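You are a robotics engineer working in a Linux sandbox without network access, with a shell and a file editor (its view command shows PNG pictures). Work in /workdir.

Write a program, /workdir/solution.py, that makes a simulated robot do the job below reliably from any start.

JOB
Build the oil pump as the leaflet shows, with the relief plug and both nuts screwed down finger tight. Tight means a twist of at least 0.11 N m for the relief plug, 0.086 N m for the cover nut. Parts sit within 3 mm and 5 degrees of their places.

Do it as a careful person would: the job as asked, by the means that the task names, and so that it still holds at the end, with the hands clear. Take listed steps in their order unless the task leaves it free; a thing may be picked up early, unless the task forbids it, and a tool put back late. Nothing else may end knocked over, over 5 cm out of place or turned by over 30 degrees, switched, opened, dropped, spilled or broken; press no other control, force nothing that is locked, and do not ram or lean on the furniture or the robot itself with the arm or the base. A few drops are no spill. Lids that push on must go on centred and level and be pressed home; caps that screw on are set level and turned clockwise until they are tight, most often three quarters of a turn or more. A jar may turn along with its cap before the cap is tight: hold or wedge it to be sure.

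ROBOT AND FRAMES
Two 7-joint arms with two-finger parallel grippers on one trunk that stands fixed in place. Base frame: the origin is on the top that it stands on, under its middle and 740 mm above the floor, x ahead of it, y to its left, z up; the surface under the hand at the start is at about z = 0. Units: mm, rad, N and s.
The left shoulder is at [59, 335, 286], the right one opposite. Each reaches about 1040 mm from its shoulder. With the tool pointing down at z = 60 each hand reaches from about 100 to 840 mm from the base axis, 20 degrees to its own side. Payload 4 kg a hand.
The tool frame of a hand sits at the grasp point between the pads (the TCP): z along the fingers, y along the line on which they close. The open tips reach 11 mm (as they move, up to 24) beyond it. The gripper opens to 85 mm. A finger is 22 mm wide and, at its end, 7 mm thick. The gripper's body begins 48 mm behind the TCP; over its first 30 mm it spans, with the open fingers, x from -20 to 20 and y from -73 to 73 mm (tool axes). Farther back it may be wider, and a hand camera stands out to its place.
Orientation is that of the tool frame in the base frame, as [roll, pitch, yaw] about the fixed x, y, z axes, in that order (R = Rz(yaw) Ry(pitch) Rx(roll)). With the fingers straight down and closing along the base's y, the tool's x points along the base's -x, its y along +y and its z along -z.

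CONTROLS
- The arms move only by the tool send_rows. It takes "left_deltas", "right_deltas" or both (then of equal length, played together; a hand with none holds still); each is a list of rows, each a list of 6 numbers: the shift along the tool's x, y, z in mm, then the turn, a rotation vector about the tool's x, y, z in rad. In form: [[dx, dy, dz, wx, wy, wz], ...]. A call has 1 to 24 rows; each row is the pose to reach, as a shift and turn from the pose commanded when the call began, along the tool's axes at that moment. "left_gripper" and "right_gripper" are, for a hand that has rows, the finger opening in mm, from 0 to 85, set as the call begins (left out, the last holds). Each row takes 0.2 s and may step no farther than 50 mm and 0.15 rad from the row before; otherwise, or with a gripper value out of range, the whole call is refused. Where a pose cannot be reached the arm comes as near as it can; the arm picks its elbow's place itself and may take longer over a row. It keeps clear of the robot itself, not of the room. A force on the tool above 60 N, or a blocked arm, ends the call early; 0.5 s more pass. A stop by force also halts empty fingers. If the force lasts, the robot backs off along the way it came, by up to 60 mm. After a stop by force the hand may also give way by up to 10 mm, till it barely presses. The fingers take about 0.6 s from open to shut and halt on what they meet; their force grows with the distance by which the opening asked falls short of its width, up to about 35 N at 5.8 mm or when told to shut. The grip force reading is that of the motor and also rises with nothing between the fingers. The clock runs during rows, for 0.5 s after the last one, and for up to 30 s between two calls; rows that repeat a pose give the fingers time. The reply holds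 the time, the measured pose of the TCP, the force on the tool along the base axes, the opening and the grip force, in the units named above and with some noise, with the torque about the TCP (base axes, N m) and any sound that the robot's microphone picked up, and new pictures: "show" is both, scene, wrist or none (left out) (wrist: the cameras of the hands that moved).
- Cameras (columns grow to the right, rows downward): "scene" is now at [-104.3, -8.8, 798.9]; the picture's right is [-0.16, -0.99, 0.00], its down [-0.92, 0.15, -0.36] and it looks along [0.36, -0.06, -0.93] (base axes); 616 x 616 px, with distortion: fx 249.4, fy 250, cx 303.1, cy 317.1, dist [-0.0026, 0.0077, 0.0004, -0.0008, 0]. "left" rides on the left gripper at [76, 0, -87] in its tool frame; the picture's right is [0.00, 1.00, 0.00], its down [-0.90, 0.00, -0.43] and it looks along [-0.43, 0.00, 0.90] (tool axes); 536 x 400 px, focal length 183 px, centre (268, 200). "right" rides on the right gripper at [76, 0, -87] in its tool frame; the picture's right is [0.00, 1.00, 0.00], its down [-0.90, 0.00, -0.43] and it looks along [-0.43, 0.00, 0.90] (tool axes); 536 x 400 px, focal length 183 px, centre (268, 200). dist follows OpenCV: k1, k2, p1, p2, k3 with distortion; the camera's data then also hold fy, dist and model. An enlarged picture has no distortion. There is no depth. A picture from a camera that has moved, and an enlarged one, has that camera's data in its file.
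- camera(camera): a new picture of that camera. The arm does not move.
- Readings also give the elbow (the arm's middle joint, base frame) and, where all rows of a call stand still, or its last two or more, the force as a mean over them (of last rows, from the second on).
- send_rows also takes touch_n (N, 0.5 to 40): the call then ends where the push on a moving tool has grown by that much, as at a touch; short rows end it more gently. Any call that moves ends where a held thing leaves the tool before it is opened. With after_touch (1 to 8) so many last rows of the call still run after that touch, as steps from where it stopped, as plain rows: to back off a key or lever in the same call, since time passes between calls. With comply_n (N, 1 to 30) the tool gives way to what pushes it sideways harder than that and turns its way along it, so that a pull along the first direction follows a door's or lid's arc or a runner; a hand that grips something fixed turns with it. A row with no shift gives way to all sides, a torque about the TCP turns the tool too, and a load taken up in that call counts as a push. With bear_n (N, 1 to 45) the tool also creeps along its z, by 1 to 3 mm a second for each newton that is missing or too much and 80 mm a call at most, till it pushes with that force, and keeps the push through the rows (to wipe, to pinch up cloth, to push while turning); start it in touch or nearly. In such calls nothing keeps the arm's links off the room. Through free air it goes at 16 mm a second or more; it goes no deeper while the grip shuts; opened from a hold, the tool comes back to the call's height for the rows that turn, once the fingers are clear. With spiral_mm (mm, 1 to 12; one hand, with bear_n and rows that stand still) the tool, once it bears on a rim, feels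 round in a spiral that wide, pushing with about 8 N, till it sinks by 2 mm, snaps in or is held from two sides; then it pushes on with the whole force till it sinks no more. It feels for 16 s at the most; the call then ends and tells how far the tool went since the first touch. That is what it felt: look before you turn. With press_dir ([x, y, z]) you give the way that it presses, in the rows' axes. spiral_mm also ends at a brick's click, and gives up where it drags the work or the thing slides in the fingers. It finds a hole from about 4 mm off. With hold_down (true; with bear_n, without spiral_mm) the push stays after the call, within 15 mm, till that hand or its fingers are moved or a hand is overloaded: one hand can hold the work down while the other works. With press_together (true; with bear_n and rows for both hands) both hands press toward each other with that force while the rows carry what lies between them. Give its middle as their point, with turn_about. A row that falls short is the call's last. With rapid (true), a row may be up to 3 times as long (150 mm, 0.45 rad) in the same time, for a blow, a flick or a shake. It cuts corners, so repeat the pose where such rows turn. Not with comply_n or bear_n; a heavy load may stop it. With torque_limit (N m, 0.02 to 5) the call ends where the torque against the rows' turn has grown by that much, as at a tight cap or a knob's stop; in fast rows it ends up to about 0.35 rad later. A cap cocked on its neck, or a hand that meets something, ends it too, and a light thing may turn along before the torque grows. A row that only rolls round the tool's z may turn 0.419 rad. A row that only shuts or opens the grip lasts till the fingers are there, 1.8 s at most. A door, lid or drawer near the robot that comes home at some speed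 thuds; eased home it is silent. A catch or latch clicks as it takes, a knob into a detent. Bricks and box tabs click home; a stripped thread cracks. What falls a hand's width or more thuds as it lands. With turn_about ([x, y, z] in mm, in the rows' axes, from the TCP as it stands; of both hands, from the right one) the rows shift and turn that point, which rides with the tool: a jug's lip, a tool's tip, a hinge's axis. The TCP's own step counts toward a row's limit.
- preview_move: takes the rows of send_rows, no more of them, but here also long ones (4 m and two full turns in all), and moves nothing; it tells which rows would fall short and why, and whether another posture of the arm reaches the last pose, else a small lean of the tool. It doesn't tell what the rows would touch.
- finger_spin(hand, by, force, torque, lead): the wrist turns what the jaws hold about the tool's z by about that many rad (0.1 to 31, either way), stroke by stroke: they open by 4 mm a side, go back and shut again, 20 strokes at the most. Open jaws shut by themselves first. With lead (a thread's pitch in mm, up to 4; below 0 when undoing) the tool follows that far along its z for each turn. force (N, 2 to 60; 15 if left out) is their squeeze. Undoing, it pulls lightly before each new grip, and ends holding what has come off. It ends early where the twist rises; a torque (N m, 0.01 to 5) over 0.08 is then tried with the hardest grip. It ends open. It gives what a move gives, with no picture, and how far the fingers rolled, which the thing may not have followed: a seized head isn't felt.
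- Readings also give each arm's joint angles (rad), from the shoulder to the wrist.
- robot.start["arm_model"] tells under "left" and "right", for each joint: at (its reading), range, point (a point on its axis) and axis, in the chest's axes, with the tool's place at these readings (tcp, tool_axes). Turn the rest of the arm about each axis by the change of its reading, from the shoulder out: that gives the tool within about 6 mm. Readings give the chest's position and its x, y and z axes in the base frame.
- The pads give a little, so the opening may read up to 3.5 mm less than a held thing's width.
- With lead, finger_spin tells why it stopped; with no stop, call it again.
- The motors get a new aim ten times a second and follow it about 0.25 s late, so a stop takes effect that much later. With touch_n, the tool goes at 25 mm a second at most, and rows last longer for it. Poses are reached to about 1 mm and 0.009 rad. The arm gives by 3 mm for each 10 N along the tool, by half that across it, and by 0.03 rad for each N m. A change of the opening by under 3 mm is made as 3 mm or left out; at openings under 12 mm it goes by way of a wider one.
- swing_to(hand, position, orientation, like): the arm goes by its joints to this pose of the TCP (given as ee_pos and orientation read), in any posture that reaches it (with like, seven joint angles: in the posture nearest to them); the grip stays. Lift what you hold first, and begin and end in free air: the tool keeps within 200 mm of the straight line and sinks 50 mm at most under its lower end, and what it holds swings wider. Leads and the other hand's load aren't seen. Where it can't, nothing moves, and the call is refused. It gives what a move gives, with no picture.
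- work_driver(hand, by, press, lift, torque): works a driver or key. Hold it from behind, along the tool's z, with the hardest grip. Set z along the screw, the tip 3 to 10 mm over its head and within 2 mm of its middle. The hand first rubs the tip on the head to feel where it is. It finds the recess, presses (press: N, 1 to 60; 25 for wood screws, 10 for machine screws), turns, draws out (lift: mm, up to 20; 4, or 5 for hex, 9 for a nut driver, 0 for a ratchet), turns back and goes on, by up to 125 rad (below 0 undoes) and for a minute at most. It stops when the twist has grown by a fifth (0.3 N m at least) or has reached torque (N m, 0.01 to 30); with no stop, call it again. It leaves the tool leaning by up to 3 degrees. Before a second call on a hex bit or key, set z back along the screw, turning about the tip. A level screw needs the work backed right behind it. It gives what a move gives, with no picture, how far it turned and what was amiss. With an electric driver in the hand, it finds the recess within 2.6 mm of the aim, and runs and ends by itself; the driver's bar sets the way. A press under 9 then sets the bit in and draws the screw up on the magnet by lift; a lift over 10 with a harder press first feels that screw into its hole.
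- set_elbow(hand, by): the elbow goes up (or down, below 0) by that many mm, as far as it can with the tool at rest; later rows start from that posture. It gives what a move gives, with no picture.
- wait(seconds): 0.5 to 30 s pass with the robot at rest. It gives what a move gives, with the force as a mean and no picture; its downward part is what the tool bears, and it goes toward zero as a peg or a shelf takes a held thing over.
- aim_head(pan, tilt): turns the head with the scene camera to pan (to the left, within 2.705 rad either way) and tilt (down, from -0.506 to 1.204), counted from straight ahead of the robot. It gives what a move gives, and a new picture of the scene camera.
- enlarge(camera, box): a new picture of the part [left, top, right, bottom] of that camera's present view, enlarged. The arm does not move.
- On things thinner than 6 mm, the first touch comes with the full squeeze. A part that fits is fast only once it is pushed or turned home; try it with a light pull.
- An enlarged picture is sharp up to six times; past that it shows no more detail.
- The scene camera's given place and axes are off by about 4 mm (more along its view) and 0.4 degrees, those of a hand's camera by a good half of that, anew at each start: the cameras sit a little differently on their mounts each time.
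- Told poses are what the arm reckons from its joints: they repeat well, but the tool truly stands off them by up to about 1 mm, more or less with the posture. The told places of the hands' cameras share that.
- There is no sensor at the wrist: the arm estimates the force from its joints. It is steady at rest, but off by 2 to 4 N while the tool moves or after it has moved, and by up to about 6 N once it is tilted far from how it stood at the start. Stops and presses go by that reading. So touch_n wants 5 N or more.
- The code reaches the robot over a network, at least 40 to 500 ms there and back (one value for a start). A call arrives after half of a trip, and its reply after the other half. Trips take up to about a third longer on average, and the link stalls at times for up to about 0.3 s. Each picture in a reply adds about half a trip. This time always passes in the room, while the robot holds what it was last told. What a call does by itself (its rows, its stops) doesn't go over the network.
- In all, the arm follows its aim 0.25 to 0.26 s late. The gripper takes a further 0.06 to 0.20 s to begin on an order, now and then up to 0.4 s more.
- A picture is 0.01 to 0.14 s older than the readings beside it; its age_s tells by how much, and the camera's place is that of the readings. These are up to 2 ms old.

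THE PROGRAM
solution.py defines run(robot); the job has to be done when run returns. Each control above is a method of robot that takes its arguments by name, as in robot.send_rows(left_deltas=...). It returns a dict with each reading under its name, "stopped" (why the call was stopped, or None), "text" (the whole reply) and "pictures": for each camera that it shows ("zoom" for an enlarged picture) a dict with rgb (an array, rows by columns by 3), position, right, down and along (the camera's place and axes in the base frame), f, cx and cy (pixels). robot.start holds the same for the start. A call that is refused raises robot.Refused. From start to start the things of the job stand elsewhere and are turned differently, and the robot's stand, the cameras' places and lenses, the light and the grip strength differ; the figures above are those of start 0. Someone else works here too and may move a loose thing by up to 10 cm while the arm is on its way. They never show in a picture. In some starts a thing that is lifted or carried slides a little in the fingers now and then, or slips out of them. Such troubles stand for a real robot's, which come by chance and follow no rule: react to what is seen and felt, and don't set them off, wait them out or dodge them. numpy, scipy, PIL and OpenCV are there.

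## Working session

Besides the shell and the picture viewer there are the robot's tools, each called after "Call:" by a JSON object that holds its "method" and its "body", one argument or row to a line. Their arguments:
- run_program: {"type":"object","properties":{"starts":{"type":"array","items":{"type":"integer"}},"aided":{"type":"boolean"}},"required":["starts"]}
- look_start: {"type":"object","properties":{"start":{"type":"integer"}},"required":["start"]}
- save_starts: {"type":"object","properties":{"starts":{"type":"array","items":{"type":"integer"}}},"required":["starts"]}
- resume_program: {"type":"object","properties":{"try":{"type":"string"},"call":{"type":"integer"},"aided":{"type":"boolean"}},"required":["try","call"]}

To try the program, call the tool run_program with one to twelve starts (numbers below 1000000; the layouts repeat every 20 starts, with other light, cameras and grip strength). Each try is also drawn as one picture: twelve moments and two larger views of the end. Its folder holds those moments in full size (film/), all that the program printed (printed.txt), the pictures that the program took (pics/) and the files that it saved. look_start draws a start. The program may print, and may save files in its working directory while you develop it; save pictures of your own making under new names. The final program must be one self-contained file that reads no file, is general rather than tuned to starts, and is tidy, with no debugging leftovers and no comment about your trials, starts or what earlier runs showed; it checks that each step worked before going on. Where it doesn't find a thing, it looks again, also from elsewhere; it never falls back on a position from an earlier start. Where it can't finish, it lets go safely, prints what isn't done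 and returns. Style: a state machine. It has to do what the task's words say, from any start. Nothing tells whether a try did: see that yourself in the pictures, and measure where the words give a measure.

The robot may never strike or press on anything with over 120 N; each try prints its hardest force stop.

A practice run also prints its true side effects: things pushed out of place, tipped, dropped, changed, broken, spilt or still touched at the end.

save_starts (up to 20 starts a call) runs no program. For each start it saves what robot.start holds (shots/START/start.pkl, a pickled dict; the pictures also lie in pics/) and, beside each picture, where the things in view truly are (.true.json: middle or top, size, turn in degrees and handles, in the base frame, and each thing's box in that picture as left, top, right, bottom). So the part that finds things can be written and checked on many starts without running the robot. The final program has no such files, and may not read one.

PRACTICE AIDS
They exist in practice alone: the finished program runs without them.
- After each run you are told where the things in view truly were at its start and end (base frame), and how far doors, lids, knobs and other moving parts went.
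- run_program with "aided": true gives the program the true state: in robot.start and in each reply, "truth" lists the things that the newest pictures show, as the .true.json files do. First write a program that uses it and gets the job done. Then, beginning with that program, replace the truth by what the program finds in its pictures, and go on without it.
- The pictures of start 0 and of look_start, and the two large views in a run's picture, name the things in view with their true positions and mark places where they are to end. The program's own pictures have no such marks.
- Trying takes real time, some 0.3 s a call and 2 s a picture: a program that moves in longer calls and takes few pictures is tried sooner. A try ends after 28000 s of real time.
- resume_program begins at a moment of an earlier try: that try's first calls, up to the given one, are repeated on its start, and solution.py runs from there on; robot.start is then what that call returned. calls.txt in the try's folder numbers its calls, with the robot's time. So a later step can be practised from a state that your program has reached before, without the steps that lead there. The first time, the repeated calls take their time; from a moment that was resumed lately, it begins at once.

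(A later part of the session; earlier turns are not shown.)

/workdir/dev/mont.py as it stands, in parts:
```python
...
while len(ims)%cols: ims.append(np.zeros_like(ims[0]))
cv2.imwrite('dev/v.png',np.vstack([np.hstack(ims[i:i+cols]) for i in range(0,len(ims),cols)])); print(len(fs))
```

Call:
{"method": "run_program", "body": {
  "starts": [0,1,3,4,5,6,7,8,9],
  "aided": true
}}

```text
start 0: the program ran to its end; ended at 15 s after 10 calls; force stops 0; side effects: none; picture: runs/014_start0/film.png
truly, at the start (base frame, mm): drive gear middle [188.0, 187.0, 43.0], turned -170.0 degrees; idler gear middle [290.0, 37.0, 13.0], turned 164.0 degrees; relief plunger middle [183.0, -181.0, 10.0], turned -166.0 degrees; relief spring middle [440.0, -20.0, 16.0], turned 156.0 degrees; pump cover middle [540.0, 78.0, 14.0], turned 136.0 degrees; relief plug middle [375.0, -215.0, 11.0], turned -99.0 degrees; cover nut middle [165.0, 30.0, 6.0], turned -73.0 degrees; cover nut middle [376.0, -382.0, 6.0], turned -76.0 degrees; leaflet middle [581.0, -255.0, 133.0], turned -89.0 degrees; relief valve holder middle [295.0, -285.0, 11.0], turned -90.0 degrees; pump gear holder middle [272.0, 141.0, 13.0], turned -77.0 degrees; oil filter middle [680.0, 330.0, 55.0], turned -90.0 degrees; engine oil bottle middle [670.0, 450.0, 112.0], turned -82.0 degrees; brake cleaner can middle [680.0, -600.0, 108.0], turned -70.0 degrees
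truly, at the end (base frame, mm): drive gear middle [188.0, 187.0, 43.0], turned -170.0 degrees; idler gear middle [290.0, 37.0, 13.0], turned 164.0 degrees; relief plunger middle [183.0, -181.0, 10.0], turned -166.0 degrees; relief spring middle [440.0, -20.0, 16.0], turned 156.0 degrees; pump cover middle [540.0, 78.0, 14.0], turned 136.0 degrees; relief plug middle [375.0, -215.0, 11.0], turned -99.0 degrees; cover nut middle [165.0, 30.0, 6.0], turned -73.0 degrees; cover nut middle [376.0, -382.0, 6.0], turned -76.0 degrees; relief valve holder middle [295.0, -285.0, 11.0], turned -90.0 degrees
left [-0.099  0.166 -0.494  1.621  0.082  1.374  2.737] [510.85   1.37   2.81] [ 75.3  -0.3 -87.3]
right [-0.466  0.538 -1.094  1.492  0.482  1.401  2.489] [541.48   1.3    2.92] [ 75.1  -0.6 -86.4]
right park [-0.506 -0.129 -0.12   1.581 -0.01   1.691  1.955] [   9.  -307.9  703.1] [522.65   1.69   1.9 ]
left park [-0.475 -0.133 -0.091  1.587 -0.012  1.686  1.953] [  7.9 309.  702.8] [520.58   1.69   1.91]

start 1: the program ran to its end; ended at 12 s after 10 calls; force stops 0; side effects: none; picture: runs/014_start1/film.png
truly, at the start (base frame, mm): drive gear middle [188.0, 139.0, 43.0], turned -167.0 degrees; idler gear middle [257.0, 270.0, 13.0], turned 82.0 degrees; relief plunger middle [193.0, -364.0, 10.0], turned 67.0 degrees; relief spring middle [230.0, -210.0, 16.0], turned 49.0 degrees; pump cover middle [427.0, 234.0, 14.0], turned -90.0 degrees; relief plug middle [413.0, -75.0, 11.0], turned 134.0 degrees; cover nut middle [321.0, -270.0, 16.0], turned -61.0 degrees; cover nut middle [389.0, -209.0, 6.0], turned 160.0 degrees; leaflet middle [610.0, -227.0, 133.0], turned -93.0 degrees; relief valve holder middle [326.0, -330.0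, 11.0], turned -95.0 degrees; oil filter middle [680.0, 330.0, 55.0], turned -90.0 degrees; pump gear holder middle [295.0, 145.0, 13.0], turned -90.0 degrees
truly, at the end (base frame, mm): drive gear middle [188.0, 139.0, 43.0], turned -167.0 degrees; idler gear middle [257.0, 270.0, 13.0], turned 82.0 degrees; relief plunger middle [193.0, -364.0, 10.0], turned 67.0 degrees; relief spring middle [230.0, -210.0, 16.0], turned 49.0 degrees; pump cover middle [427.0, 234.0, 14.0], turned -90.0 degrees; relief plug middle [413.0, -75.0, 11.0], turned 134.0 degrees; cover nut middle [321.0, -270.0, 16.0], turned -61.0 degrees; cover nut middle [389.0, -209.0, 6.0], turned 160.0 degrees; relief valve holder middle [326.0, -330.0, 11.0], turned -95.0 degrees
left [ 0.272  0.648 -0.527  0.967  0.307  1.593  2.44 ] [651.83   1.57   2.62] [ 75.3   0.1 -87.2]
right [-0.716  0.489 -1.333  1.407  0.475  1.604  2.571] [561.2    1.5    3.03] [ 74.6   0.6 -86.3]
right park [-0.51  -0.133 -0.113  1.587 -0.017  1.684  1.963] [   8.  -306.9  703.1] [521.89   1.69   1.91]
left park [-0.421 -0.133 -0.047  1.587 -0.005  1.688  1.941] [  6.  311.8 703.1] [519.5    1.69   1.9 ]

start 3: the program ran to its end; ended at 22 s after 10 calls; force stops 0; side effects: none; picture: runs/014_start3/film.png
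truly, at the start (base frame, mm): drive gear middle [221.0, -193.0, 43.0], turned 60.0 degrees; idler gear middle [147.0, -58.0, 13.0], turned -161.0 degrees; relief plunger middle [426.0, -181.0, 10.0], turned 152.0 degrees; relief spring middle [353.0, -147.0, 28.0], turned -82.0 degrees; pump cover middle [422.0, 90.0, 14.0], turned 39.0 degrees; relief plug middle [375.0, -204.0, 23.0], turned -40.0 degrees; cover nut middle [361.0, -68.0, 6.0], turned -52.0 degrees; cover nut middle [196.0, -443.0, 6.0], turned -34.0 degrees; leaflet middle [594.0, -357.0, 133.0], turned -82.0 degrees; oil filter middle [680.0, 230.0, 55.0], turned -90.0 degrees; relief valve holder middle [295.0, -385.0, 11.0], turned -90.0 degrees; engine oil bottle middle [670.0, 350.0, 112.0], turned -82.0 degrees; brake cleaner can middle [680.0, -700.0, 108.0], turned -70.0 degrees
truly, at the end (base frame, mm): drive gear middle [221.0, -193.0, 43.0], turned 60.0 degrees; idler gear middle [147.0, -58.0, 13.0], turned -161.0 degrees; relief plunger middle [426.0, -181.0, 10.0], turned 152.0 degrees; relief spring middle [353.0, -147.0, 28.0], turned -82.0 degrees; pump cover middle [422.0, 90.0, 14.0], turned 39.0 degrees; relief plug middle [375.0, -204.0, 23.0], turned -40.0 degrees; cover nut middle [361.0, -68.0, 6.0], turned -52.0 degrees; relief valve holder middle [295.0, -385.0, 11.0], turned -90.0 degrees
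left [ 0.419  0.667 -0.311  0.923  0.192  1.573  2.477] [658.98   1.56   2.58] [ 76.1   0.3 -87.3]
right [ 0.696  0.407  1.251  1.578 -0.389  1.438 -2.559] [527.53   1.35  -2.99] [ 77.4   0.3 -86. ]
right park [-0.45  -0.134 -0.07   1.588 -0.01   1.682  1.948] [   7.1 -310.1  703. ] [518.27   1.69   1.92]
left park [-0.454 -0.136 -0.072  1.588 -0.009  1.684  1.95 ] [  6.  310.1 703. ] [518.53   1.69   1.92]

start 4: the program ran to its end; ended at 12 s after 10 calls; force stops 0; side effects: none; picture: runs/014_start4/film.png
truly, at the start (base frame, mm): drive gear middle [448.0, -99.0, 43.0], turned 0.0 degrees; idler gear middle [275.0, 331.0, 19.0], turned 156.0 degrees; relief plunger middle [184.0, 101.0, 10.0], turned 138.0 degrees; relief spring middle [345.0, -283.0, 16.0], turned -109.0 degrees; pump cover middle [523.0, 270.0, 14.0], turned -96.0 degrees; relief plug middle [396.0, -89.0, 11.0], turned -35.0 degrees; cover nut middle [288.0, -216.0, 16.0], turned -145.0 degrees; cover nut middle [321.0, 100.0, 18.0], turned -167.0 degrees; pump gear holder middle [304.0, 252.0, 13.0], turned -120.0 degrees; leaflet middle [599.0, -117.0, 133.0], turned -90.0 degrees; relief valve holder middle [241.0, -192.0, 11.0], turned -90.0 degrees; oil filter middle [680.0, 430.0, 55.0], turned -90.0 degrees
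truly, at the end (base frame, mm): drive gear middle [448.0, -99.0, 43.0], turned 0.0 degrees; idler gear middle [275.0, 331.0, 19.0], turned 156.0 degrees; relief plunger middle [184.0, 101.0, 10.0], turned 138.0 degrees; relief spring middle [345.0, -283.0, 16.0], turned -109.0 degrees; pump cover middle [523.0, 270.0, 14.0], turned -96.0 degrees; relief plug middle [396.0, -89.0, 11.0], turned -35.0 degrees; cover nut middle [288.0, -216.0, 16.0], turned -145.0 degrees; cover nut middle [321.0, 100.0, 18.0], turned -167.0 degrees
left [ 0.023  0.262 -0.497  1.566  0.126  1.349  2.609] [525.31   1.34   2.72] [ 75.2  -0.6 -87.1]
right [ 0.36   0.183 -0.354  1.531  0.065  1.436  2.426] [534.73   1.44   2.48] [ 74.3  -0.9 -85.7]
left park [-0.429 -0.134 -0.054  1.587 -0.005  1.688  1.948] [  6.1 310.9 703. ] [520.4    1.69   1.91]
right park [-0.422 -0.134 -0.04   1.588 -0.009  1.686  1.951] [   6.  -312.2  702.8] [519.26   1.69   1.92]

start 5: the program ran to its end; ended at 12 s after 10 calls; force stops 0; side effects: none; picture: runs/014_start5/film.png
truly, at the start (base frame, mm): drive gear middle [194.0, 212.0, 43.0], turned 122.0 degrees; idler gear middle [449.0, 31.0, 13.0], turned -117.0 degrees; relief plunger middle [175.0, -175.0, 10.0], turned -55.0 degrees; relief spring middle [228.0, 107.0, 6.0], turned 89.0 degrees; pump cover middle [570.0, 285.0, 14.0], turned 57.0 degrees; relief plug middle [218.0, 5.0, 11.0], turned -88.0 degrees; cover nut middle [295.0, -52.0, 18.0], turned 135.0 degrees; cover nut middle [361.0, -70.0, 8.0], turned -8.0 degrees; leaflet middle [610.0, -98.0, 133.0], turned -92.0 degrees; relief valve holder middle [295.0, -185.0, 11.0], turned -90.0 degrees; oil filter middle [680.0, 430.0, 55.0], turned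 -90.0 degrees; engine oil bottle middle [670.0, 550.0, 112.0], turned -82.0 degrees; pump gear holder middle [295.0, 245.0, 13.0], turned -90.0 degrees
truly, at the end (base frame, mm): drive gear middle [194.0, 212.0, 43.0], turned 122.0 degrees; idler gear middle [449.0, 31.0, 13.0], turned -117.0 degrees; relief plunger middle [175.0, -175.0, 10.0], turned -55.0 degrees; relief spring middle [228.0, 107.0, 6.0], turned 89.0 degrees; pump cover middle [570.0, 285.0, 14.0], turned 57.0 degrees; relief plug middle [218.0, 5.0, 11.0], turned -88.0 degrees; cover nut middle [295.0, -52.0, 18.0], turned 135.0 degrees; cover nut middle [361.0, -70.0, 8.0], turned -8.0 degrees
left [-0.85   0.641 -1.482  1.496  0.639  1.576  2.536] [540.39   1.38  -3.13] [ 75.8  -0.3 -87.1]
right [-0.016  0.374 -0.686  1.541  0.243  1.312  2.443] [530.41   1.29   2.66] [ 75.1  -1.3 -86. ]
left park [-0.466 -0.133 -0.079  1.585 -0.014  1.688  1.96 ] [  8.2 309.9 703. ] [522.91   1.69   1.92]
right park [-0.515 -0.133 -0.12   1.585 -0.017  1.688  1.963] [   7.9 -306.9  703.2] [520.58   1.69   1.91]

start 6: the program ran to its end; ended at 22 s after 10 calls; force stops 0; side effects: none; picture: runs/014_start6/film.png
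truly, at the start (base frame, mm): drive gear middle [330.0, 391.0, 43.0], turned -72.0 degrees; idler gear middle [395.0, 358.0, 13.0], turned 90.0 degrees; relief plunger middle [124.0, 72.0, 10.0], turned -37.0 degrees; relief spring middle [107.0, 186.0, 16.0], turned -52.0 degrees; pump cover middle [387.0, 231.0, 14.0], turned -61.0 degrees; relief plug middle [273.0, -147.0, 11.0], turned 70.0 degrees; cover nut middle [157.0, -210.0, 6.0], turned -74.0 degrees; leaflet middle [430.0, -88.0, 133.0], turned -83.0 degrees; oil filter middle [580.0, 530.0, 55.0], turned -90.0 degrees; engine oil bottle middle [570.0, 650.0, 112.0], turned -82.0 degrees; pump gear holder middle [195.0, 345.0, 13.0], turned -90.0 degrees; relief valve holder middle [167.0, -68.0, 11.0], turned -83.0 degrees
truly, at the end (base frame, mm): drive gear middle [330.0, 391.0, 43.0], turned -72.0 degrees; idler gear middle [395.0, 358.0, 13.0], turned 90.0 degrees; relief plunger middle [124.0, 72.0, 10.0], turned -37.0 degrees; relief spring middle [107.0, 186.0, 16.0], turned -52.0 degrees; pump cover middle [387.0, 231.0, 14.0], turned -61.0 degrees; relief plug middle [273.0, -147.0, 11.0], turned 70.0 degrees; cover nut middle [157.0, -210.0, 6.0], turned -74.0 degrees; brake cleaner can middle [580.0, -400.0, 108.0], turned -70.0 degrees; pump gear holder middle [195.0, 345.0, 13.0], turned -90.0 degrees
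left [ 0.532  0.159  0.915  1.77  -0.133  1.278 -2.726] [476.66   1.27  -2.91] [ 75.5  -0.2 -87. ]
right [ 8.360e-01  3.860e-01  7.000e-03  1.319e+00 -2.000e-03  1.436e+00
  2.311e+00] [584.74   1.44   2.3 ] [ 74.9  -0.7 -86.3]
left park [-0.389 -0.134 -0.023  1.588 -0.002  1.684  1.934] [  5.1 313.1 703. ] [519.06   1.69   1.91]
right park [-0.45  -0.129 -0.068  1.583 -0.012  1.691  1.951] [   8. -311.  703.] [519.63   1.69   1.92]

start 7: the program ran to its end; ended at 13 s after 10 calls; force stops 0; side effects: none; picture: runs/014_start7/film.png
truly, at the start (base frame, mm): drive gear middle [217.0, 110.0, 43.0], turned 6.0 degrees; idler gear middle [362.0, 189.0, 25.0], turned -113.0 degrees; relief plunger middle [449.0, 216.0, 10.0], turned -114.0 degrees; relief spring middle [150.0, 231.0, 16.0], turned 38.0 degrees; pump cover middle [541.0, 350.0, 14.0], turned -178.0 degrees; relief plug middle [217.0, 46.0, 11.0], turned 149.0 degrees; cover nut middle [232.0, -195.0, 6.0], turned 147.0 degrees; cover nut middle [398.0, -4.0, 6.0], turned -141.0 degrees; leaflet middle [587.0, -80.0, 133.0], turned -82.0 degrees; relief valve holder middle [295.0, -85.0, 11.0], turned -90.0 degrees; pump gear holder middle [295.0, 345.0, 13.0], turned -90.0 degrees; oil filter middle [680.0, 530.0, 55.0], turned -90.0 degrees
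truly, at the end (base frame, mm): drive gear middle [217.0, 110.0, 43.0], turned 6.0 degrees; idler gear middle [362.0, 189.0, 25.0], turned -113.0 degrees; relief plunger middle [449.0, 216.0, 10.0], turned -114.0 degrees; relief spring middle [150.0, 231.0, 16.0], turned 38.0 degrees; pump cover middle [541.0, 350.0, 14.0], turned -178.0 degrees; relief plug middle [217.0, 46.0, 11.0], turned 149.0 degrees; cover nut middle [232.0, -195.0, 6.0], turned 147.0 degrees; cover nut middle [398.0, -4.0, 6.0], turned -141.0 degrees; pump gear holder middle [295.0, 345.0, 13.0], turned -90.0 degrees
left [-0.916  0.613 -1.655  1.487  0.616  1.686  2.466] [542.78   1.48   3.12] [ 75.1   0.2 -87.1]
right [ 0.604  0.293 -0.19   1.463  0.056  1.391  2.347] [551.75   1.39   2.38] [ 74.7  -0.1 -85.9]
left park [-0.473 -0.131 -0.086  1.583 -0.014  1.689  1.955] [  8.1 310.  703. ] [523.5    1.69   1.92]
right park [-0.454 -0.129 -0.072  1.585 -0.01   1.689  1.957] [   8.9 -310.9  703. ] [519.65   1.69   1.92]

start 8: the program ran to its end; ended at 10 s after 10 calls; force stops 0; side effects: none; picture: runs/014_start8/film.png
truly, at the start (base frame, mm): drive gear middle [172.0, 167.0, 43.0], turned 22.0 degrees; idler gear middle [241.0, 344.0, 23.0], turned 3.0 degrees; relief plunger middle [431.0, 46.0, 10.0], turned -13.0 degrees; relief spring middle [247.0, 145.0, 16.0], turned 69.0 degrees; pump cover middle [558.0, 194.0, 14.0], turned -154.0 degrees; relief plug middle [297.0, -290.0, 11.0], turned 95.0 degrees; cover nut middle [402.0, -276.0, 6.0], turned -126.0 degrees; cover nut middle [385.0, -225.0, 6.0], turned -75.0 degrees; leaflet middle [605.0, -199.0, 133.0], turned -95.0 degrees; pump gear holder middle [213.0, 270.0, 13.0], turned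 -69.0 degrees; relief valve holder middle [295.0, -185.0, 11.0], turned -90.0 degrees; oil filter middle [680.0, 430.0, 55.0], turned -90.0 degrees
truly, at the end (base frame, mm): drive gear middle [172.0, 167.0, 43.0], turned 22.0 degrees; idler gear middle [241.0, 344.0, 23.0], turned 3.0 degrees; relief plunger middle [431.0, 46.0, 10.0], turned -13.0 degrees; relief spring middle [247.0, 145.0, 16.0], turned 69.0 degrees; pump cover middle [558.0, 194.0, 14.0], turned -154.0 degrees; relief plug middle [297.0, -290.0, 11.0], turned 95.0 degrees; cover nut middle [402.0, -276.0, 6.0], turned -126.0 degrees; cover nut middle [385.0, -225.0, 6.0], turned -75.0 degrees
left [-0.269  0.23  -0.717  1.731  0.161  1.239  2.653] [481.31   1.23   2.81] [ 76.3   0.3 -86.9]
right [-0.126  0.305 -0.745  1.484  0.206  1.433  2.517] [544.55   1.42   2.71] [ 76.4   0.9 -86.3]
left park [-0.499 -0.133 -0.108  1.585 -0.016  1.688  1.962] [  8.2 308.  702.9] [521.36   1.69   1.91]
right park [-0.468 -0.134 -0.084  1.588 -0.012  1.684  1.95 ] [   6.9 -308.8  702.9] [520.35   1.69   1.91]

start 9: the program ran to its end; ended at 26 s after 10 calls; force stops 0; side effects: none; picture: runs/014_start9/film.png
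truly, at the start (base frame, mm): drive gear middle [334.0, 230.0, 43.0], turned 134.0 degrees; idler gear middle [380.0, 400.0, 13.0], turned -82.0 degrees; relief spring middle [315.0, 120.0, 16.0], turned 11.0 degrees; pump cover middle [351.0, 531.0, 14.0], turned 111.0 degrees; relief plug middle [266.0, 176.0, 23.0], turned 68.0 degrees; cover nut middle [100.0, 199.0, 8.0], turned 114.0 degrees; cover nut middle [284.0, -79.0, 6.0], turned -172.0 degrees; leaflet middle [496.0, 120.0, 133.0], turned -93.0 degrees; relief valve holder middle [195.0, 15.0, 11.0], turned -90.0 degrees; oil filter middle [580.0, 630.0, 55.0], turned -90.0 degrees; brake cleaner can middle [580.0, -300.0, 108.0], turned -70.0 degrees; engine oil bottle middle [570.0, 750.0, 112.0], turned -82.0 degrees; pump gear holder middle [195.0, 445.0, 13.0], turned -90.0 degrees
truly, at the end (base frame, mm): drive gear middle [334.0, 230.0, 43.0], turned 134.0 degrees; idler gear middle [380.0, 400.0, 13.0], turned -82.0 degrees; relief spring middle [315.0, 120.0, 16.0], turned 11.0 degrees; pump cover middle [351.0, 531.0, 14.0], turned 111.0 degrees; relief plug middle [266.0, 176.0, 23.0], turned 68.0 degrees; cover nut middle [100.0, 199.0, 8.0], turned 114.0 degrees; cover nut middle [284.0, -79.0, 6.0], turned -172.0 degrees; pump gear holder middle [195.0, 445.0, 13.0], turned -90.0 degrees; brake cleaner can middle [580.0, -300.0, 108.0], turned -70.0 degrees
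left [ 0.246  0.199  0.752  1.499 -0.133  1.494 -2.637] [545.88   1.48  -2.81] [ 75.9   0.6 -87. ]
right [ 0.812  0.38  -0.005  1.412  0.     1.349  2.323] [563.82   1.35   2.31] [ 76.8   1.1 -86.1]
left park [-0.407 -0.133 -0.038  1.587 -0.002  1.689  1.937] [  7.  312.7 703. ] [519.99   1.69   1.91]
right park [-0.464 -0.134 -0.079  1.587 -0.012  1.688  1.953] [   6.9 -309.8  702.7] [519.09   1.69   1.92]
```

Call:
{"method": "run_program", "body": {
  "starts": [10,11,12,13,14,15,17,18,19],
  "aided": true
}}

```text
start 10: the program ran to its end; ended at 12 s after 10 calls; force stops 0; side effects: none; picture: runs/015_start10/film.png
truly, at the start (base frame, mm): drive gear middle [322.0, 161.0, 53.0], turned -27.0 degrees; idler gear middle [194.0, 133.0, 13.0], turned -117.0 degrees; relief plunger middle [457.0, -179.0, 10.0], turned -162.0 degrees; relief spring middle [199.0, -150.0, 16.0], turned 178.0 degrees; pump cover middle [601.0, 189.0, 14.0], turned 25.0 degrees; relief plug middle [307.0, -181.0, 11.0], turned -104.0 degrees; cover nut middle [458.0, -122.0, 6.0], turned -113.0 degrees; cover nut middle [361.0, -130.0, 18.0], turned -144.0 degrees; pump gear holder middle [297.0, 151.0, 13.0], turned -85.0 degrees; leaflet middle [624.0, -165.0, 133.0], turned -87.0 degrees; relief valve holder middle [295.0, -285.0, 11.0], turned -90.0 degrees; oil filter middle [680.0, 330.0, 55.0], turned -90.0 degrees; engine oil bottle middle [670.0, 450.0, 112.0], turned -82.0 degrees
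truly, at the end (base frame, mm): drive gear middle [322.0, 161.0, 53.0], turned -27.0 degrees; idler gear middle [194.0, 133.0, 13.0], turned -117.0 degrees; relief plunger middle [457.0, -179.0, 10.0], turned -162.0 degrees; relief spring middle [199.0, -150.0, 16.0], turned 178.0 degrees; pump cover middle [601.0, 189.0, 14.0], turned 25.0 degrees; relief plug middle [307.0, -181.0, 11.0], turned -104.0 degrees; cover nut middle [458.0, -122.0, 6.0], turned -113.0 degrees; cover nut middle [361.0, -130.0, 18.0], turned -144.0 degrees; relief valve holder middle [295.0, -285.0, 11.0], turned -90.0 degrees
left [-0.073  0.37  -0.756  1.524  0.257  1.351  2.438] [534.88   1.32   2.67] [ 75.2  -0.2 -87.2]
right [-0.522  0.374 -1.258  1.48   0.356  1.543  2.417] [544.06   1.48   2.78] [ 74.1   0.3 -86. ]
right park [-0.529 -0.129 -0.136  1.581 -0.016  1.689  1.962] [  10.  -306.9  702.8] [522.55   1.69   1.91]
left park [-0.468 -0.133 -0.082  1.585 -0.014  1.689  1.955] [  8.2 310.  703.1] [520.65   1.69   1.91]

start 11: the program ran to its end; ended at 22 s after 10 calls; force stops 0; side effects: none; picture: runs/015_start11/film.png
truly, at the start (base frame, mm): drive gear middle [508.0, 480.0, 43.0], turned -105.0 degrees; idler gear middle [392.0, 167.0, 19.0], turned 72.0 degrees; relief plunger middle [252.0, 348.0, 10.0], turned -73.0 degrees; relief spring middle [199.0, 60.0, 16.0], turned 90.0 degrees; pump cover middle [662.0, 195.0, 14.0], turned 63.0 degrees; relief plug middle [152.0, 191.0, 21.0], turned 45.0 degrees; cover nut middle [438.0, 245.0, 8.0], turned 131.0 degrees; cover nut middle [188.0, 1.0, 6.0], turned -162.0 degrees; leaflet middle [426.0, -66.0, 133.0], turned -142.0 degrees; pump gear holder middle [411.0, 452.0, 13.0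], turned -150.0 degrees
truly, at the end (base frame, mm): drive gear middle [508.0, 480.0, 43.0], turned -105.0 degrees; idler gear middle [392.0, 167.0, 19.0], turned 72.0 degrees; relief plunger middle [252.0, 348.0, 10.0], turned -73.0 degrees; relief spring middle [199.0, 60.0, 16.0], turned 90.0 degrees; pump cover middle [662.0, 195.0, 14.0], turned 63.0 degrees; relief plug middle [152.0, 191.0, 21.0], turned 45.0 degrees; cover nut middle [438.0, 245.0, 8.0], turned 131.0 degrees; brake cleaner can middle [198.0, -410.0, 108.0], turned -115.0 degrees; pump gear holder middle [411.0, 452.0, 13.0], turned -150.0 degrees
left [-0.003  0.106  0.616  1.679 -0.065  1.374 -2.513] [499.88   1.37  -2.61] [ 75.1  -0.2 -87. ]
right [ 0.834  0.349  0.044  1.274 -0.016  1.518  2.347] [594.89   1.52   2.32] [ 74.4   0.2 -85.8]
left park [-0.459 -0.133 -0.077  1.587 -0.01   1.688  1.95 ] [  7.  309.8 703.1] [520.41   1.69   1.91]
right park [-0.45  -0.133 -0.068  1.585 -0.01   1.688  1.951] [   7.  -310.   702.8] [519.15   1.69   1.92]

start 12: the program ran to its end; ended at 27 s after 10 calls; force stops 0; side effects: none; picture: runs/015_start12/film.png
truly, at the start (base frame, mm): drive gear middle [184.0, 423.0, 43.0], turned 47.0 degrees; idler gear middle [474.0, 201.0, 13.0], turned 158.0 degrees; relief plunger middle [391.0, -201.0, 10.0], turned -116.0 degrees; relief spring middle [428.0, 30.0, 16.0], turned 164.0 degrees; pump cover middle [486.0, 366.0, 14.0], turned 158.0 degrees; relief plug middle [318.0, -188.0, 11.0], turned -68.0 degrees; cover nut middle [203.0, -149.0, 6.0], turned 102.0 degrees; cover nut middle [182.0, -45.0, 6.0], turned -123.0 degrees; leaflet middle [561.0, -88.0, 133.0], turned -88.0 degrees; relief valve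 holder middle [298.0, -87.0, 11.0], turned -93.0 degrees; pump gear holder middle [297.0, 370.0, 13.0], turned -57.0 degrees; oil filter middle [680.0, 530.0, 55.0], turned -90.0 degrees; engine oil bottle middle [670.0, 650.0, 112.0], turned -82.0 degrees
truly, at the end (base frame, mm): drive gear middle [184.0, 423.0, 43.0], turned 47.0 degrees; idler gear middle [474.0, 201.0, 13.0], turned 158.0 degrees; relief plunger middle [391.0, -201.0, 10.0], turned -116.0 degrees; relief spring middle [428.0, 30.0, 16.0], turned 164.0 degrees; pump cover middle [486.0, 366.0, 14.0], turned 158.0 degrees; relief plug middle [318.0, -188.0, 11.0], turned -68.0 degrees; cover nut middle [203.0, -149.0, 6.0], turned 102.0 degrees; cover nut middle [182.0, -45.0, 6.0], turned -123.0 degrees; pump gear holder middle [297.0, 370.0, 13.0], turned -57.0 degrees
left [ 0.147  0.202  0.562  1.672 -0.112  1.299 -2.707] [502.03   1.29  -2.85] [ 75.5  -0.3 -86.9]
right [ 8.100e-01  3.790e-01 -5.000e-03  1.417e+00  2.000e-03  1.346e+00
  2.327e+00] [562.57   1.35   2.31] [ 74.5   0.2 -86. ]
left park [-0.431 -0.131 -0.052  1.585 -0.01   1.688  1.944] [  6.9 311.8 703. ] [520.14   1.69   1.91]
right park [-0.394 -0.134 -0.019  1.588 -0.007  1.686  1.944] [   6.  -313.   702.8] [518.89   1.69   1.93]

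start 13: the program ran to its end; ended at 22 s after 10 calls; force stops 0; side effects: none; picture: runs/015_start13/film.png
truly, at the start (base frame, mm): drive gear middle [152.0, -219.0, 43.0], turned -173.0 degrees; idler gear middle [194.0, -56.0, 13.0], turned 77.0 degrees; relief plunger middle [226.0, -254.0, 10.0], turned -6.0 degrees; relief spring middle [446.0, -417.0, 26.0], turned 129.0 degrees; pump cover middle [180.0, 133.0, 14.0], turned -163.0 degrees; relief plug middle [614.0, -417.0, 11.0], turned -71.0 degrees; cover nut middle [336.0, -260.0, 18.0], turned -147.0 degrees; cover nut middle [582.0, -391.0, 6.0], turned 34.0 degrees; relief valve holder middle [416.0, -413.0, 11.0], turned -11.0 degrees; leaflet middle [653.0, -117.0, 133.0], turned -37.0 degrees
truly, at the end (base frame, mm): drive gear middle [152.0, -219.0, 43.0], turned -173.0 degrees; idler gear middle [194.0, -56.0, 13.0], turned 77.0 degrees; relief plunger middle [226.0, -254.0, 10.0], turned -6.0 degrees; relief spring middle [446.0, -417.0, 26.0], turned 129.0 degrees; pump cover middle [180.0, 133.0, 14.0], turned -163.0 degrees; relief plug middle [614.0, -417.0, 11.0], turned -71.0 degrees; cover nut middle [336.0, -260.0, 18.0], turned -147.0 degrees; cover nut middle [582.0, -391.0, 6.0], turned 34.0 degrees; engine oil bottle middle [226.0, 438.0, 112.0], turned -37.0 degrees; oil filter middle [318.0, 361.0, 55.0], turned -45.0 degrees; copper grease can middle [64.0, 601.0, 108.0], turned -60.0 degrees; relief valve holder middle [416.0, -413.0, 11.0], turned -11.0 degrees
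left [ 0.805  0.651  0.038  0.698 -0.024  1.792  2.363] [692.44   1.8    2.34] [ 75.1  -0.  -87. ]
right [ 0.178  0.405  0.874  1.346 -0.309  1.529 -2.473] [581.73   1.48  -2.77] [ 74.5  -0.  -85.9]
right park [-0.447 -0.133 -0.066  1.585 -0.01   1.689  1.951] [   7. -311.  703.] [520.17   1.69   1.91]
left park [-0.428 -0.129 -0.052  1.583 -0.007  1.691  1.944] [  8.1 312.1 703. ] [519.97   1.69   1.92]

start 14: the program ran to its end; ended at 24 s after 10 calls; force stops 0; side effects: none; picture: runs/015_start14/film.png
truly, at the start (base frame, mm): drive gear middle [349.0, 157.0, 43.0], turned -169.0 degrees; idler gear middle [313.0, 421.0, 23.0], turned -153.0 degrees; relief plunger middle [80.0, 101.0, 10.0], turned 99.0 degrees; relief spring middle [188.0, -32.0, 16.0], turned 103.0 degrees; pump cover middle [438.0, 399.0, 14.0], turned -7.0 degrees; relief plug middle [145.0, 35.0, 11.0], turned 19.0 degrees; cover nut middle [190.0, 229.0, 6.0], turned 91.0 degrees; cover nut middle [340.0, -30.0, 16.0], turned -64.0 degrees; engine oil bottle middle [620.0, 650.0, 112.0], turned -82.0 degrees; leaflet middle [556.0, -102.0, 133.0], turned -93.0 degrees; oil filter middle [630.0, 530.0, 55.0], turned -90.0 degrees; relief valve holder middle [316.0, -97.0, 11.0], turned -110.0 degrees; pump gear holder middle [282.0, 346.0, 13.0], turned -95.0 degrees; copper grease can middle [620.0, 880.0, 108.0], turned -105.0 degrees
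truly, at the end (base frame, mm): drive gear middle [349.0, 157.0, 43.0], turned -169.0 degrees; idler gear middle [313.0, 421.0, 23.0], turned -153.0 degrees; relief plunger middle [80.0, 101.0, 10.0], turned 99.0 degrees; relief spring middle [188.0, -32.0, 16.0], turned 103.0 degrees; pump cover middle [438.0, 399.0, 14.0], turned -7.0 degrees; relief plug middle [145.0, 35.0, 11.0], turned 19.0 degrees; cover nut middle [190.0, 229.0, 6.0], turned 91.0 degrees; cover nut middle [340.0, -30.0, 16.0], turned -64.0 degrees; pump gear holder middle [282.0, 346.0, 13.0], turned -95.0 degrees
left [-0.091  0.405  0.602  1.525 -0.236  1.285 -2.421] [539.34   1.26  -2.66] [ 75.9  -0.3 -86.8]
right [ 0.82   0.445 -0.038  1.47   0.017  1.225  2.279] [549.71   1.23   2.28] [ 75.1  -0.9 -86.4]
left park [-0.428 -0.134 -0.049  1.587 -0.009  1.686  1.946] [  6.1 312.1 703. ] [520.93   1.69   1.91]
right park [-0.454 -0.134 -0.072  1.588 -0.012  1.684  1.957] [   6.1 -310.1  703. ] [518.1    1.69   1.93]

start 15: the program ran to its end; ended at 10 s after 10 calls; force stops 0; side effects: none; picture: runs/015_start15/film.png
truly, at the start (base frame, mm): drive gear middle [348.0, 113.0, 55.0], turned 140.0 degrees; idler gear middle [193.0, 271.0, 13.0], turned -149.0 degrees; relief plunger middle [214.0, 15.0, 10.0], turned -145.0 degrees; relief spring middle [273.0, -27.0, 28.0], turned -60.0 degrees; pump cover middle [544.0, 296.0, 14.0], turned 162.0 degrees; relief plug middle [508.0, -169.0, 11.0], turned -99.0 degrees; cover nut middle [437.0, -227.0, 18.0], turned 86.0 degrees; cover nut middle [360.0, 5.0, 18.0], turned 161.0 degrees; leaflet middle [627.0, -119.0, 133.0], turned -90.0 degrees; relief valve holder middle [408.0, -216.0, 11.0],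 turned -70.0 degrees; pump gear holder middle [295.0, 245.0, 13.0], turned -90.0 degrees; oil filter middle [680.0, 430.0, 55.0], turned -90.0 degrees; engine oil bottle middle [670.0, 550.0, 112.0], turned -82.0 degrees
truly, at the end (base frame, mm): drive gear middle [348.0, 113.0, 55.0], turned 140.0 degrees; idler gear middle [193.0, 271.0, 13.0], turned -149.0 degrees; relief plunger middle [214.0, 15.0, 10.0], turned -145.0 degrees; relief spring middle [273.0, -27.0, 28.0], turned -60.0 degrees; pump cover middle [544.0, 296.0, 14.0], turned 162.0 degrees; relief plug middle [508.0, -169.0, 11.0], turned -99.0 degrees; cover nut middle [437.0, -227.0, 18.0], turned 86.0 degrees; cover nut middle [360.0, 5.0, 18.0], turned 161.0 degrees
left [-0.459  0.38  -0.869  1.51   0.293  1.386  2.716] [537.71   1.35   2.99] [ 76.   -0.5 -87.1]
right [-0.037  0.349 -0.717  1.443  0.23   1.435  2.459] [553.93   1.41   2.67] [ 76.   -1.3 -85.8]
left park [-0.48  -0.131 -0.089  1.585 -0.016  1.688  1.96 ] [  8.  308.9 703.1] [521.75   1.69   1.91]
right park [-0.52  -0.133 -0.124  1.587 -0.019  1.684  1.963] [   8.1 -307.1  702.9] [519.94   1.69   1.91]

start 17: the program ran to its end; ended at 22 s after 10 calls; force stops 0; side effects: none; picture: runs/015_start17/film.png
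truly, at the start (base frame, mm): drive gear middle [169.0, 140.0, 43.0], turned -28.0 degrees; idler gear middle [288.0, 480.0, 13.0], turned 42.0 degrees; relief plunger middle [448.0, 70.0, 10.0], turned 119.0 degrees; relief spring middle [439.0, -94.0, 16.0], turned -53.0 degrees; pump cover middle [489.0, 374.0, 14.0], turned 42.0 degrees; relief plug middle [460.0, 147.0, 11.0], turned 45.0 degrees; cover nut middle [226.0, -199.0, 6.0], turned 54.0 degrees; cover nut middle [359.0, 199.0, 18.0], turned 157.0 degrees; leaflet middle [604.0, -14.0, 133.0], turned -92.0 degrees; relief valve holder middle [295.0, -85.0, 11.0], turned -90.0 degrees; oil filter middle [680.0, 530.0, 55.0], turned -90.0 degrees; pump gear holder middle [295.0, 345.0, 13.0], turned -90.0 degrees; engine oil bottle middle [670.0, 650.0, 112.0], turned -82.0 degrees
truly, at the end (base frame, mm): drive gear middle [169.0, 140.0, 43.0], turned -28.0 degrees; idler gear middle [288.0, 480.0, 13.0], turned 42.0 degrees; relief plunger middle [448.0, 70.0, 10.0], turned 119.0 degrees; relief spring middle [439.0, -94.0, 16.0], turned -53.0 degrees; pump cover middle [489.0, 374.0, 14.0], turned 42.0 degrees; relief plug middle [460.0, 147.0, 11.0], turned 45.0 degrees; cover nut middle [226.0, -199.0, 6.0], turned 54.0 degrees; cover nut middle [359.0, 199.0, 18.0], turned 157.0 degrees; pump gear holder middle [295.0, 345.0, 13.0], turned -90.0 degrees
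left [ 0.26   0.321  0.586  1.395 -0.173  1.478 -2.824] [569.82   1.46  -3.01] [ 75.1   0.  -87.2]
right [ 0.745  0.26   0.019  1.377 -0.005  1.503  2.414] [571.76   1.5    2.39] [ 74.8  -0.2 -86.5]
left park [-0.417 -0.131 -0.047  1.585 -0.002  1.688  1.937] [  7.  313.2 703.3] [520.12   1.69   1.9 ]
right park [-0.428 -0.134 -0.051  1.588 -0.007  1.686  1.948] [   5.9 -310.9  703. ] [518.69   1.69   1.92]

start 18: the program ran to its end; ended at 23 s after 10 calls; force stops 0; side effects: none; picture: runs/015_start18/film.png
truly, at the start (base frame, mm): drive gear middle [348.0, 402.0, 19.0], turned -92.0 degrees; idler gear middle [253.0, 477.0, 23.0], turned -123.0 degrees; relief plunger middle [355.0, 305.0, 10.0], turned 72.0 degrees; relief spring middle [199.0, -113.0, 6.0], turned -10.0 degrees; pump cover middle [421.0, 462.0, 14.0], turned -102.0 degrees; relief plug middle [327.0, 237.0, 23.0], turned -1.0 degrees; cover nut middle [378.0, 206.0, 6.0], turned 29.0 degrees; cover nut middle [253.0, -156.0, 6.0], turned -34.0 degrees; leaflet middle [552.0, 143.0, 133.0], turned -84.0 degrees; oil filter middle [630.0, 580.0, 55.0], turned -90.0 degrees; engine oil bottle middle [620.0, 700.0, 112.0], turned -82.0 degrees; relief valve holder middle [164.0, -3.0, 11.0], turned -100.0 degrees; pump gear holder middle [217.0, 423.0, 13.0], turned -83.0 degrees
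truly, at the end (base frame, mm): drive gear middle [348.0, 402.0, 19.0], turned -92.0 degrees; idler gear middle [253.0, 477.0, 23.0], turned -123.0 degrees; relief plunger middle [355.0, 305.0, 10.0], turned 72.0 degrees; relief spring middle [199.0, -113.0, 6.0], turned -10.0 degrees; pump cover middle [421.0, 462.0, 14.0], turned -102.0 degrees; relief plug middle [327.0, 237.0, 23.0], turned -1.0 degrees; cover nut middle [378.0, 206.0, 6.0], turned 29.0 degrees; cover nut middle [253.0, -156.0, 6.0], turned -34.0 degrees; pump gear holder middle [217.0, 423.0, 13.0], turned -83.0 degrees
left [ 0.442  0.351  1.126  1.442 -0.316  1.543 -2.473] [560.23   1.48  -2.82] [ 75.    0.5 -87.2]
right [ 0.871  0.386  0.054  1.183 -0.021  1.573  2.32 ] [613.66   1.57   2.29] [ 75.5   1.2 -86.2]
left park [-0.396 -0.131 -0.023  1.583 -0.007  1.689  1.941] [  6.9 313.9 703.1] [520.56   1.69   1.92]
right park [-0.41  -0.133 -0.033  1.587 -0.009  1.688  1.946] [   6.  -313.1  702.8] [518.78   1.69   1.93]

start 19: the program ran to its end; ended at 11 s after 10 calls; force stops 0; side effects: none; picture: runs/015_start19/film.png
truly, at the start (base frame, mm): drive gear middle [299.0, 281.0, 43.0], turned -134.0 degrees; idler gear middle [115.0, 188.0, 23.0], turned -39.0 degrees; relief plunger middle [403.0, -323.0, 10.0], turned -171.0 degrees; relief spring middle [463.0, 9.0, 16.0], turned -10.0 degrees; pump cover middle [460.0, 183.0, 14.0], turned 103.0 degrees; relief plug middle [342.0, -20.0, 23.0], turned -177.0 degrees; cover nut middle [426.0, -209.0, 6.0], turned 23.0 degrees; cover nut middle [191.0, -98.0, 6.0], turned 25.0 degrees; leaflet middle [609.0, -224.0, 133.0], turned -93.0 degrees; relief valve holder middle [295.0, -285.0, 11.0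], turned -90.0 degrees; pump gear holder middle [159.0, 132.0, 13.0], turned -78.0 degrees
truly, at the end (base frame, mm): drive gear middle [299.0, 281.0, 43.0], turned -134.0 degrees; idler gear middle [115.0, 188.0, 23.0], turned -39.0 degrees; relief plunger middle [403.0, -323.0, 10.0], turned -171.0 degrees; relief spring middle [463.0, 9.0, 16.0], turned -10.0 degrees; pump cover middle [460.0, 183.0, 14.0], turned 103.0 degrees; relief plug middle [342.0, -20.0, 23.0], turned -177.0 degrees; cover nut middle [426.0, -209.0, 6.0], turned 23.0 degrees; cover nut middle [191.0, -98.0, 6.0], turned 25.0 degrees; relief valve holder middle [295.0, -285.0, 11.0], turned -90.0 degrees
left [ 0.295  0.183 -0.428  1.539  0.079  1.436  2.417] [531.64   1.43   2.48] [ 75.8  -0.2 -87. ]
right [-0.529  0.368 -1.269  1.452  0.353  1.574  2.424] [550.72   1.52   2.78] [ 75.6  -0.9 -86.2]
right park [-0.52  -0.136 -0.127  1.587 -0.016  1.684  1.962] [   6.8 -305.9  702.9] [521.61   1.69   1.91]
left park [-0.419 -0.133 -0.04   1.585 -0.009  1.688  1.946] [  7.  312.1 702.9] [520.27   1.69   1.92]
```

```bash
cd /workdir && ls runs && cat dev/dims.py | head -150
```

```text
002_start0
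003_start0
004_start0
005_start0
006_start0
007_start0
008_start0
009_start0
010_start0
011_start0
012_start0
013_start16
013_start2
014_start0
014_start1
014_start3
014_start4
014_start5
014_start6
014_start7
014_start8
014_start9
015_start10
015_start11
015_start12
015_start13
015_start14
015_start15
015_start17
015_start18
015_start19
"""identify dimensions from pictures"""
import sys,pickle
for f in ('00_head','10_geom','20_shapes'): exec(open(f'src/{f}.py').read())
def camT(p): return pose(p['position'],np.c_[p['right'],p['down'],p['along']])
def prep(p):
    U,_,V=np.linalg.svd(np.c_[p['right'],p['down'],p['along']]); p['T']=pose(p['position'],U@V)
    p['im']=cv2.GaussianBlur(np.sqrt(p['rgb'].astype('f4')*255)*0+p['rgb'].astype('f4'),(0,0),0.8); return p
def proj(p,cal,W):
    C=apply(inverse(p['T']@pose(cal[:3],rot(cal[3:]))),W); return C[:,:2]/C[:,2:]*p['f']+[p['cx']-.5,p['cy']-.5],C[:,2]
def search(p,uv,n,r):
    s=np.arange(-r-1,r+1.01,.5); g=(uv[:,None]+n[:,None]*s[:,None]).astype('f4')
    pr=cv2.remap(p['im'],g[...,0],g[...,1],cv2.INTER_LINEAR,borderMode=cv2.BORDER_REPLICATE)
    d=np.linalg.norm(pr[:,2:]-pr[:,:-2],axis=2); s=s[1:-1]
    pk=(d[:,1:-1]>=d[:,2:])&(d[:,1:-1]>=d[:,:-2]); sc=np.minimum(d[:,1:-1],40)*pk*np.exp(-.5*(s[1:-1]/r*1.5)**2)
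    i=sc.argmax(1)+1;k=np.arange(len(i)); a,b,c=d[k,i-1],d[k,i],d[k,i+1]
    off=s[i]+.25*(a-c)/np.minimum(a-2*b+c,-1e-3)
    ok=(b>5)&(sc.max(1)>0)&(uv[:,0]>3)&(uv[:,0]<532)&(uv[:,1]>3)&(uv[:,1]<396)
    return off,ok*np.minimum(b/20,1)
def ident(make,par,free,T,pics,cal,fitcal=False,posefree=(0,1,2,3,4,5),radii=(3,2,1.5,1,.8,.6,.5,.5),perview=False):
    from scipy.spatial import cKDTree
    par=dict(par); cal=np.array(cal,float)
    for rmm in radii:
        sh=make(par); alts=[]
        for k in free:
            q=dict(par);q[k]+=.03;alts.append(make(q))
        J=[];R=[];Wt=[]
        for vi,p in enumerate(pics):
            eye=apply(inverse(T),(p['T']@pose(cal[:3]))[:3,3]); P,A=sh.edges(eye)
            uv,z=proj(p,cal,apply(T,P)); t=unit(proj(p,cal,apply(T,P+.1*A))[0]-uv); n=np.c_[-t[:,1],t[:,0]]
            off,w=search(p,uv,n,max(1.5,rmm*p['f']/z.mean())); mm=z/p['f']
            cols=[]
            for s2 in alts:
                P2,A2=s2.edges(eye); dd,ii=cKDTree(np.c_[P2,A2]).query(np.c_[P,A]); D=P2[ii]-P; Am=unit(A+A2[ii]); D-=Am*np.sum(D*Am,1)[:,None]; D[np.linalg.norm(D,axis=1)>.07]=0
                cols.append(np.sum((proj(p,cal,apply(T,P+D))[0]-uv)*n,1)/.03)
            for j in posefree:
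                e=np.zeros(6);e[j]=1e-4;cols.append(np.sum((proj(p,cal,apply(nudge(T,e),P))[0]-uv)*n,1)/1e-4)
            if fitcal:
                for j in range(6):
                    e=np.zeros(6);e[j]=1e-4;cols.append(np.sum((proj(p,cal+e,apply(T,P))[0]-uv)*n,1)/1e-4)
            if perview:
                for v2 in range(len(pics)):
                    for j in range(3):
                        e=np.zeros(4*4).reshape(4,4); e[j,3]=1e-4
                        cols.append(np.sum((proj(p,cal,apply(T+e,P))[0]-uv)*n,1)/1e-4*(v2==vi))
            J.append(np.array(cols).T*mm[:,None]);R.append(off*mm);Wt.append(w)
        J=np.vstack(J);R=np.concatenate(R);Wt=np.concatenate(Wt)
        x=np.zeros(J.shape[1]); nf=len(free); npz=len(posefree)
        pri=np.r_[np.full(nf,1.),[1e-3]*npz]; x0=np.zeros(J.shape[1])
        if fitcal: pri=np.r_[pri,[.2]*3,[4e4]*3]; x0[nf+npz:nf+npz+6]=-cal
        if perview: pri=np.r_[pri,[20]*3*len(pics)]
        for it in range(6):
            w=Wt/(1+((R-J@x)/(rmm/4))**2); x=np.linalg.solve((J.T*w)@J+np.diag(pri),(J.T*w)@R+pri*x0)
        for k,v in zip(free,x): par[k]+=v
        e=np.zeros(6);e[list(posefree)]=x[nf:nf+npz];T=nudge(T,e)
        if fitcal: cal=cal+x[nf+npz:nf+npz+6]
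        if perview:
            for vi,p in enumerate(pics):
                d=x[-3*len(pics):].reshape(-1,3)[vi]; p['T']=shifted(p['T'],-d); p['sh']=p.get('sh',0)+d
    res=R-J@x
    print('median res',np.median(abs(res[Wt>0])).round(3),'pos',T[:3,3].round(2),'rv',np.degrees(rotvec(T[:3,:3])).round(2),'cal',cal[:3].round(2),np.degrees(cal[3:]).round(2))
    print({k:round(float(par[k]),2) for k in free})
    if perview: print(np.array([p['sh'] for p in pics]).round(2).tolist())
    return par,T,cal
def draw(p,sh,T,cal,k=2):
    im=cv2.resize(p['rgb'][...,::-1].copy(),None,fx=k,fy=k); eye=apply(inverse(T),(p['T']@pose(cal[:3]))[:3,3]); P,A=sh.edges(eye)
    for u in (proj(p,cal,apply(T,P))[0]+.5)*k-.5: cv2.circle(im,(int(u[0]*8),int(u[1]*8)),8,(255,0,255),-1,cv2.LINE_AA,3)
    return im
```

```bash
cd /workdir && mkdir -p data && for d in runs/013_* runs/014_* runs/015_*; do s=${d##*start}; cp $d/survey.pkl data/survey$s.pkl; done; ls data
python3 - <<'E'
import pickle,numpy as np,cv2
ims=[]
for s in range(20):
    d=pickle.load(open(f'data/survey{s}.pkl','rb'))
    ims.append(cv2.putText(cv2.resize(d['wide']['rgb'][...,::-1].copy(),(400,400),interpolation=cv2.INTER_AREA),str(s),(5,25),0,1,(0,255,255),2))
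im=np.vstack([np.hstack(ims[i*5:i*5+5]) for i in range(4)])
cv2.imwrite('dev/v.png',im)
print(d['truth'][:3]); print(d['wide']['f'],d['wide']['rgb'].shape)
E
```

```text
survey0.pkl
survey1.pkl
survey10.pkl
survey11.pkl
survey12.pkl
survey13.pkl
survey14.pkl
survey15.pkl
survey16.pkl
survey17.pkl
survey18.pkl
survey19.pkl
survey2.pkl
survey3.pkl
survey4.pkl
survey5.pkl
survey6.pkl
survey7.pkl
survey8.pkl
survey9.pkl
[{'name': 'drive gear', 'centre': [299.0, 281.0, 43.0], 'size': [40.0, 38.0, 86.0], 'yaw': -134.0, 'tilt': 0, 'foot_top_z': [0.0, 86.0]}, {'name': 'idler gear', 'centre': [115.0, 188.0, 23.0], 'size': [40.0, 38.0, 25.0], 'yaw': -39.0, 'tilt': 0, 'foot_top_z': [10.0, 35.0]}, {'name': 'relief plunger', 'centre': [403.0, -323.0, 10.0], 'size': [14.0, 14.0, 20.0], 'yaw': -171.0, 'tilt': 0, 'foot_top_z': [0.0, 20.0]}]
351.8 (616, 616, 3)
```

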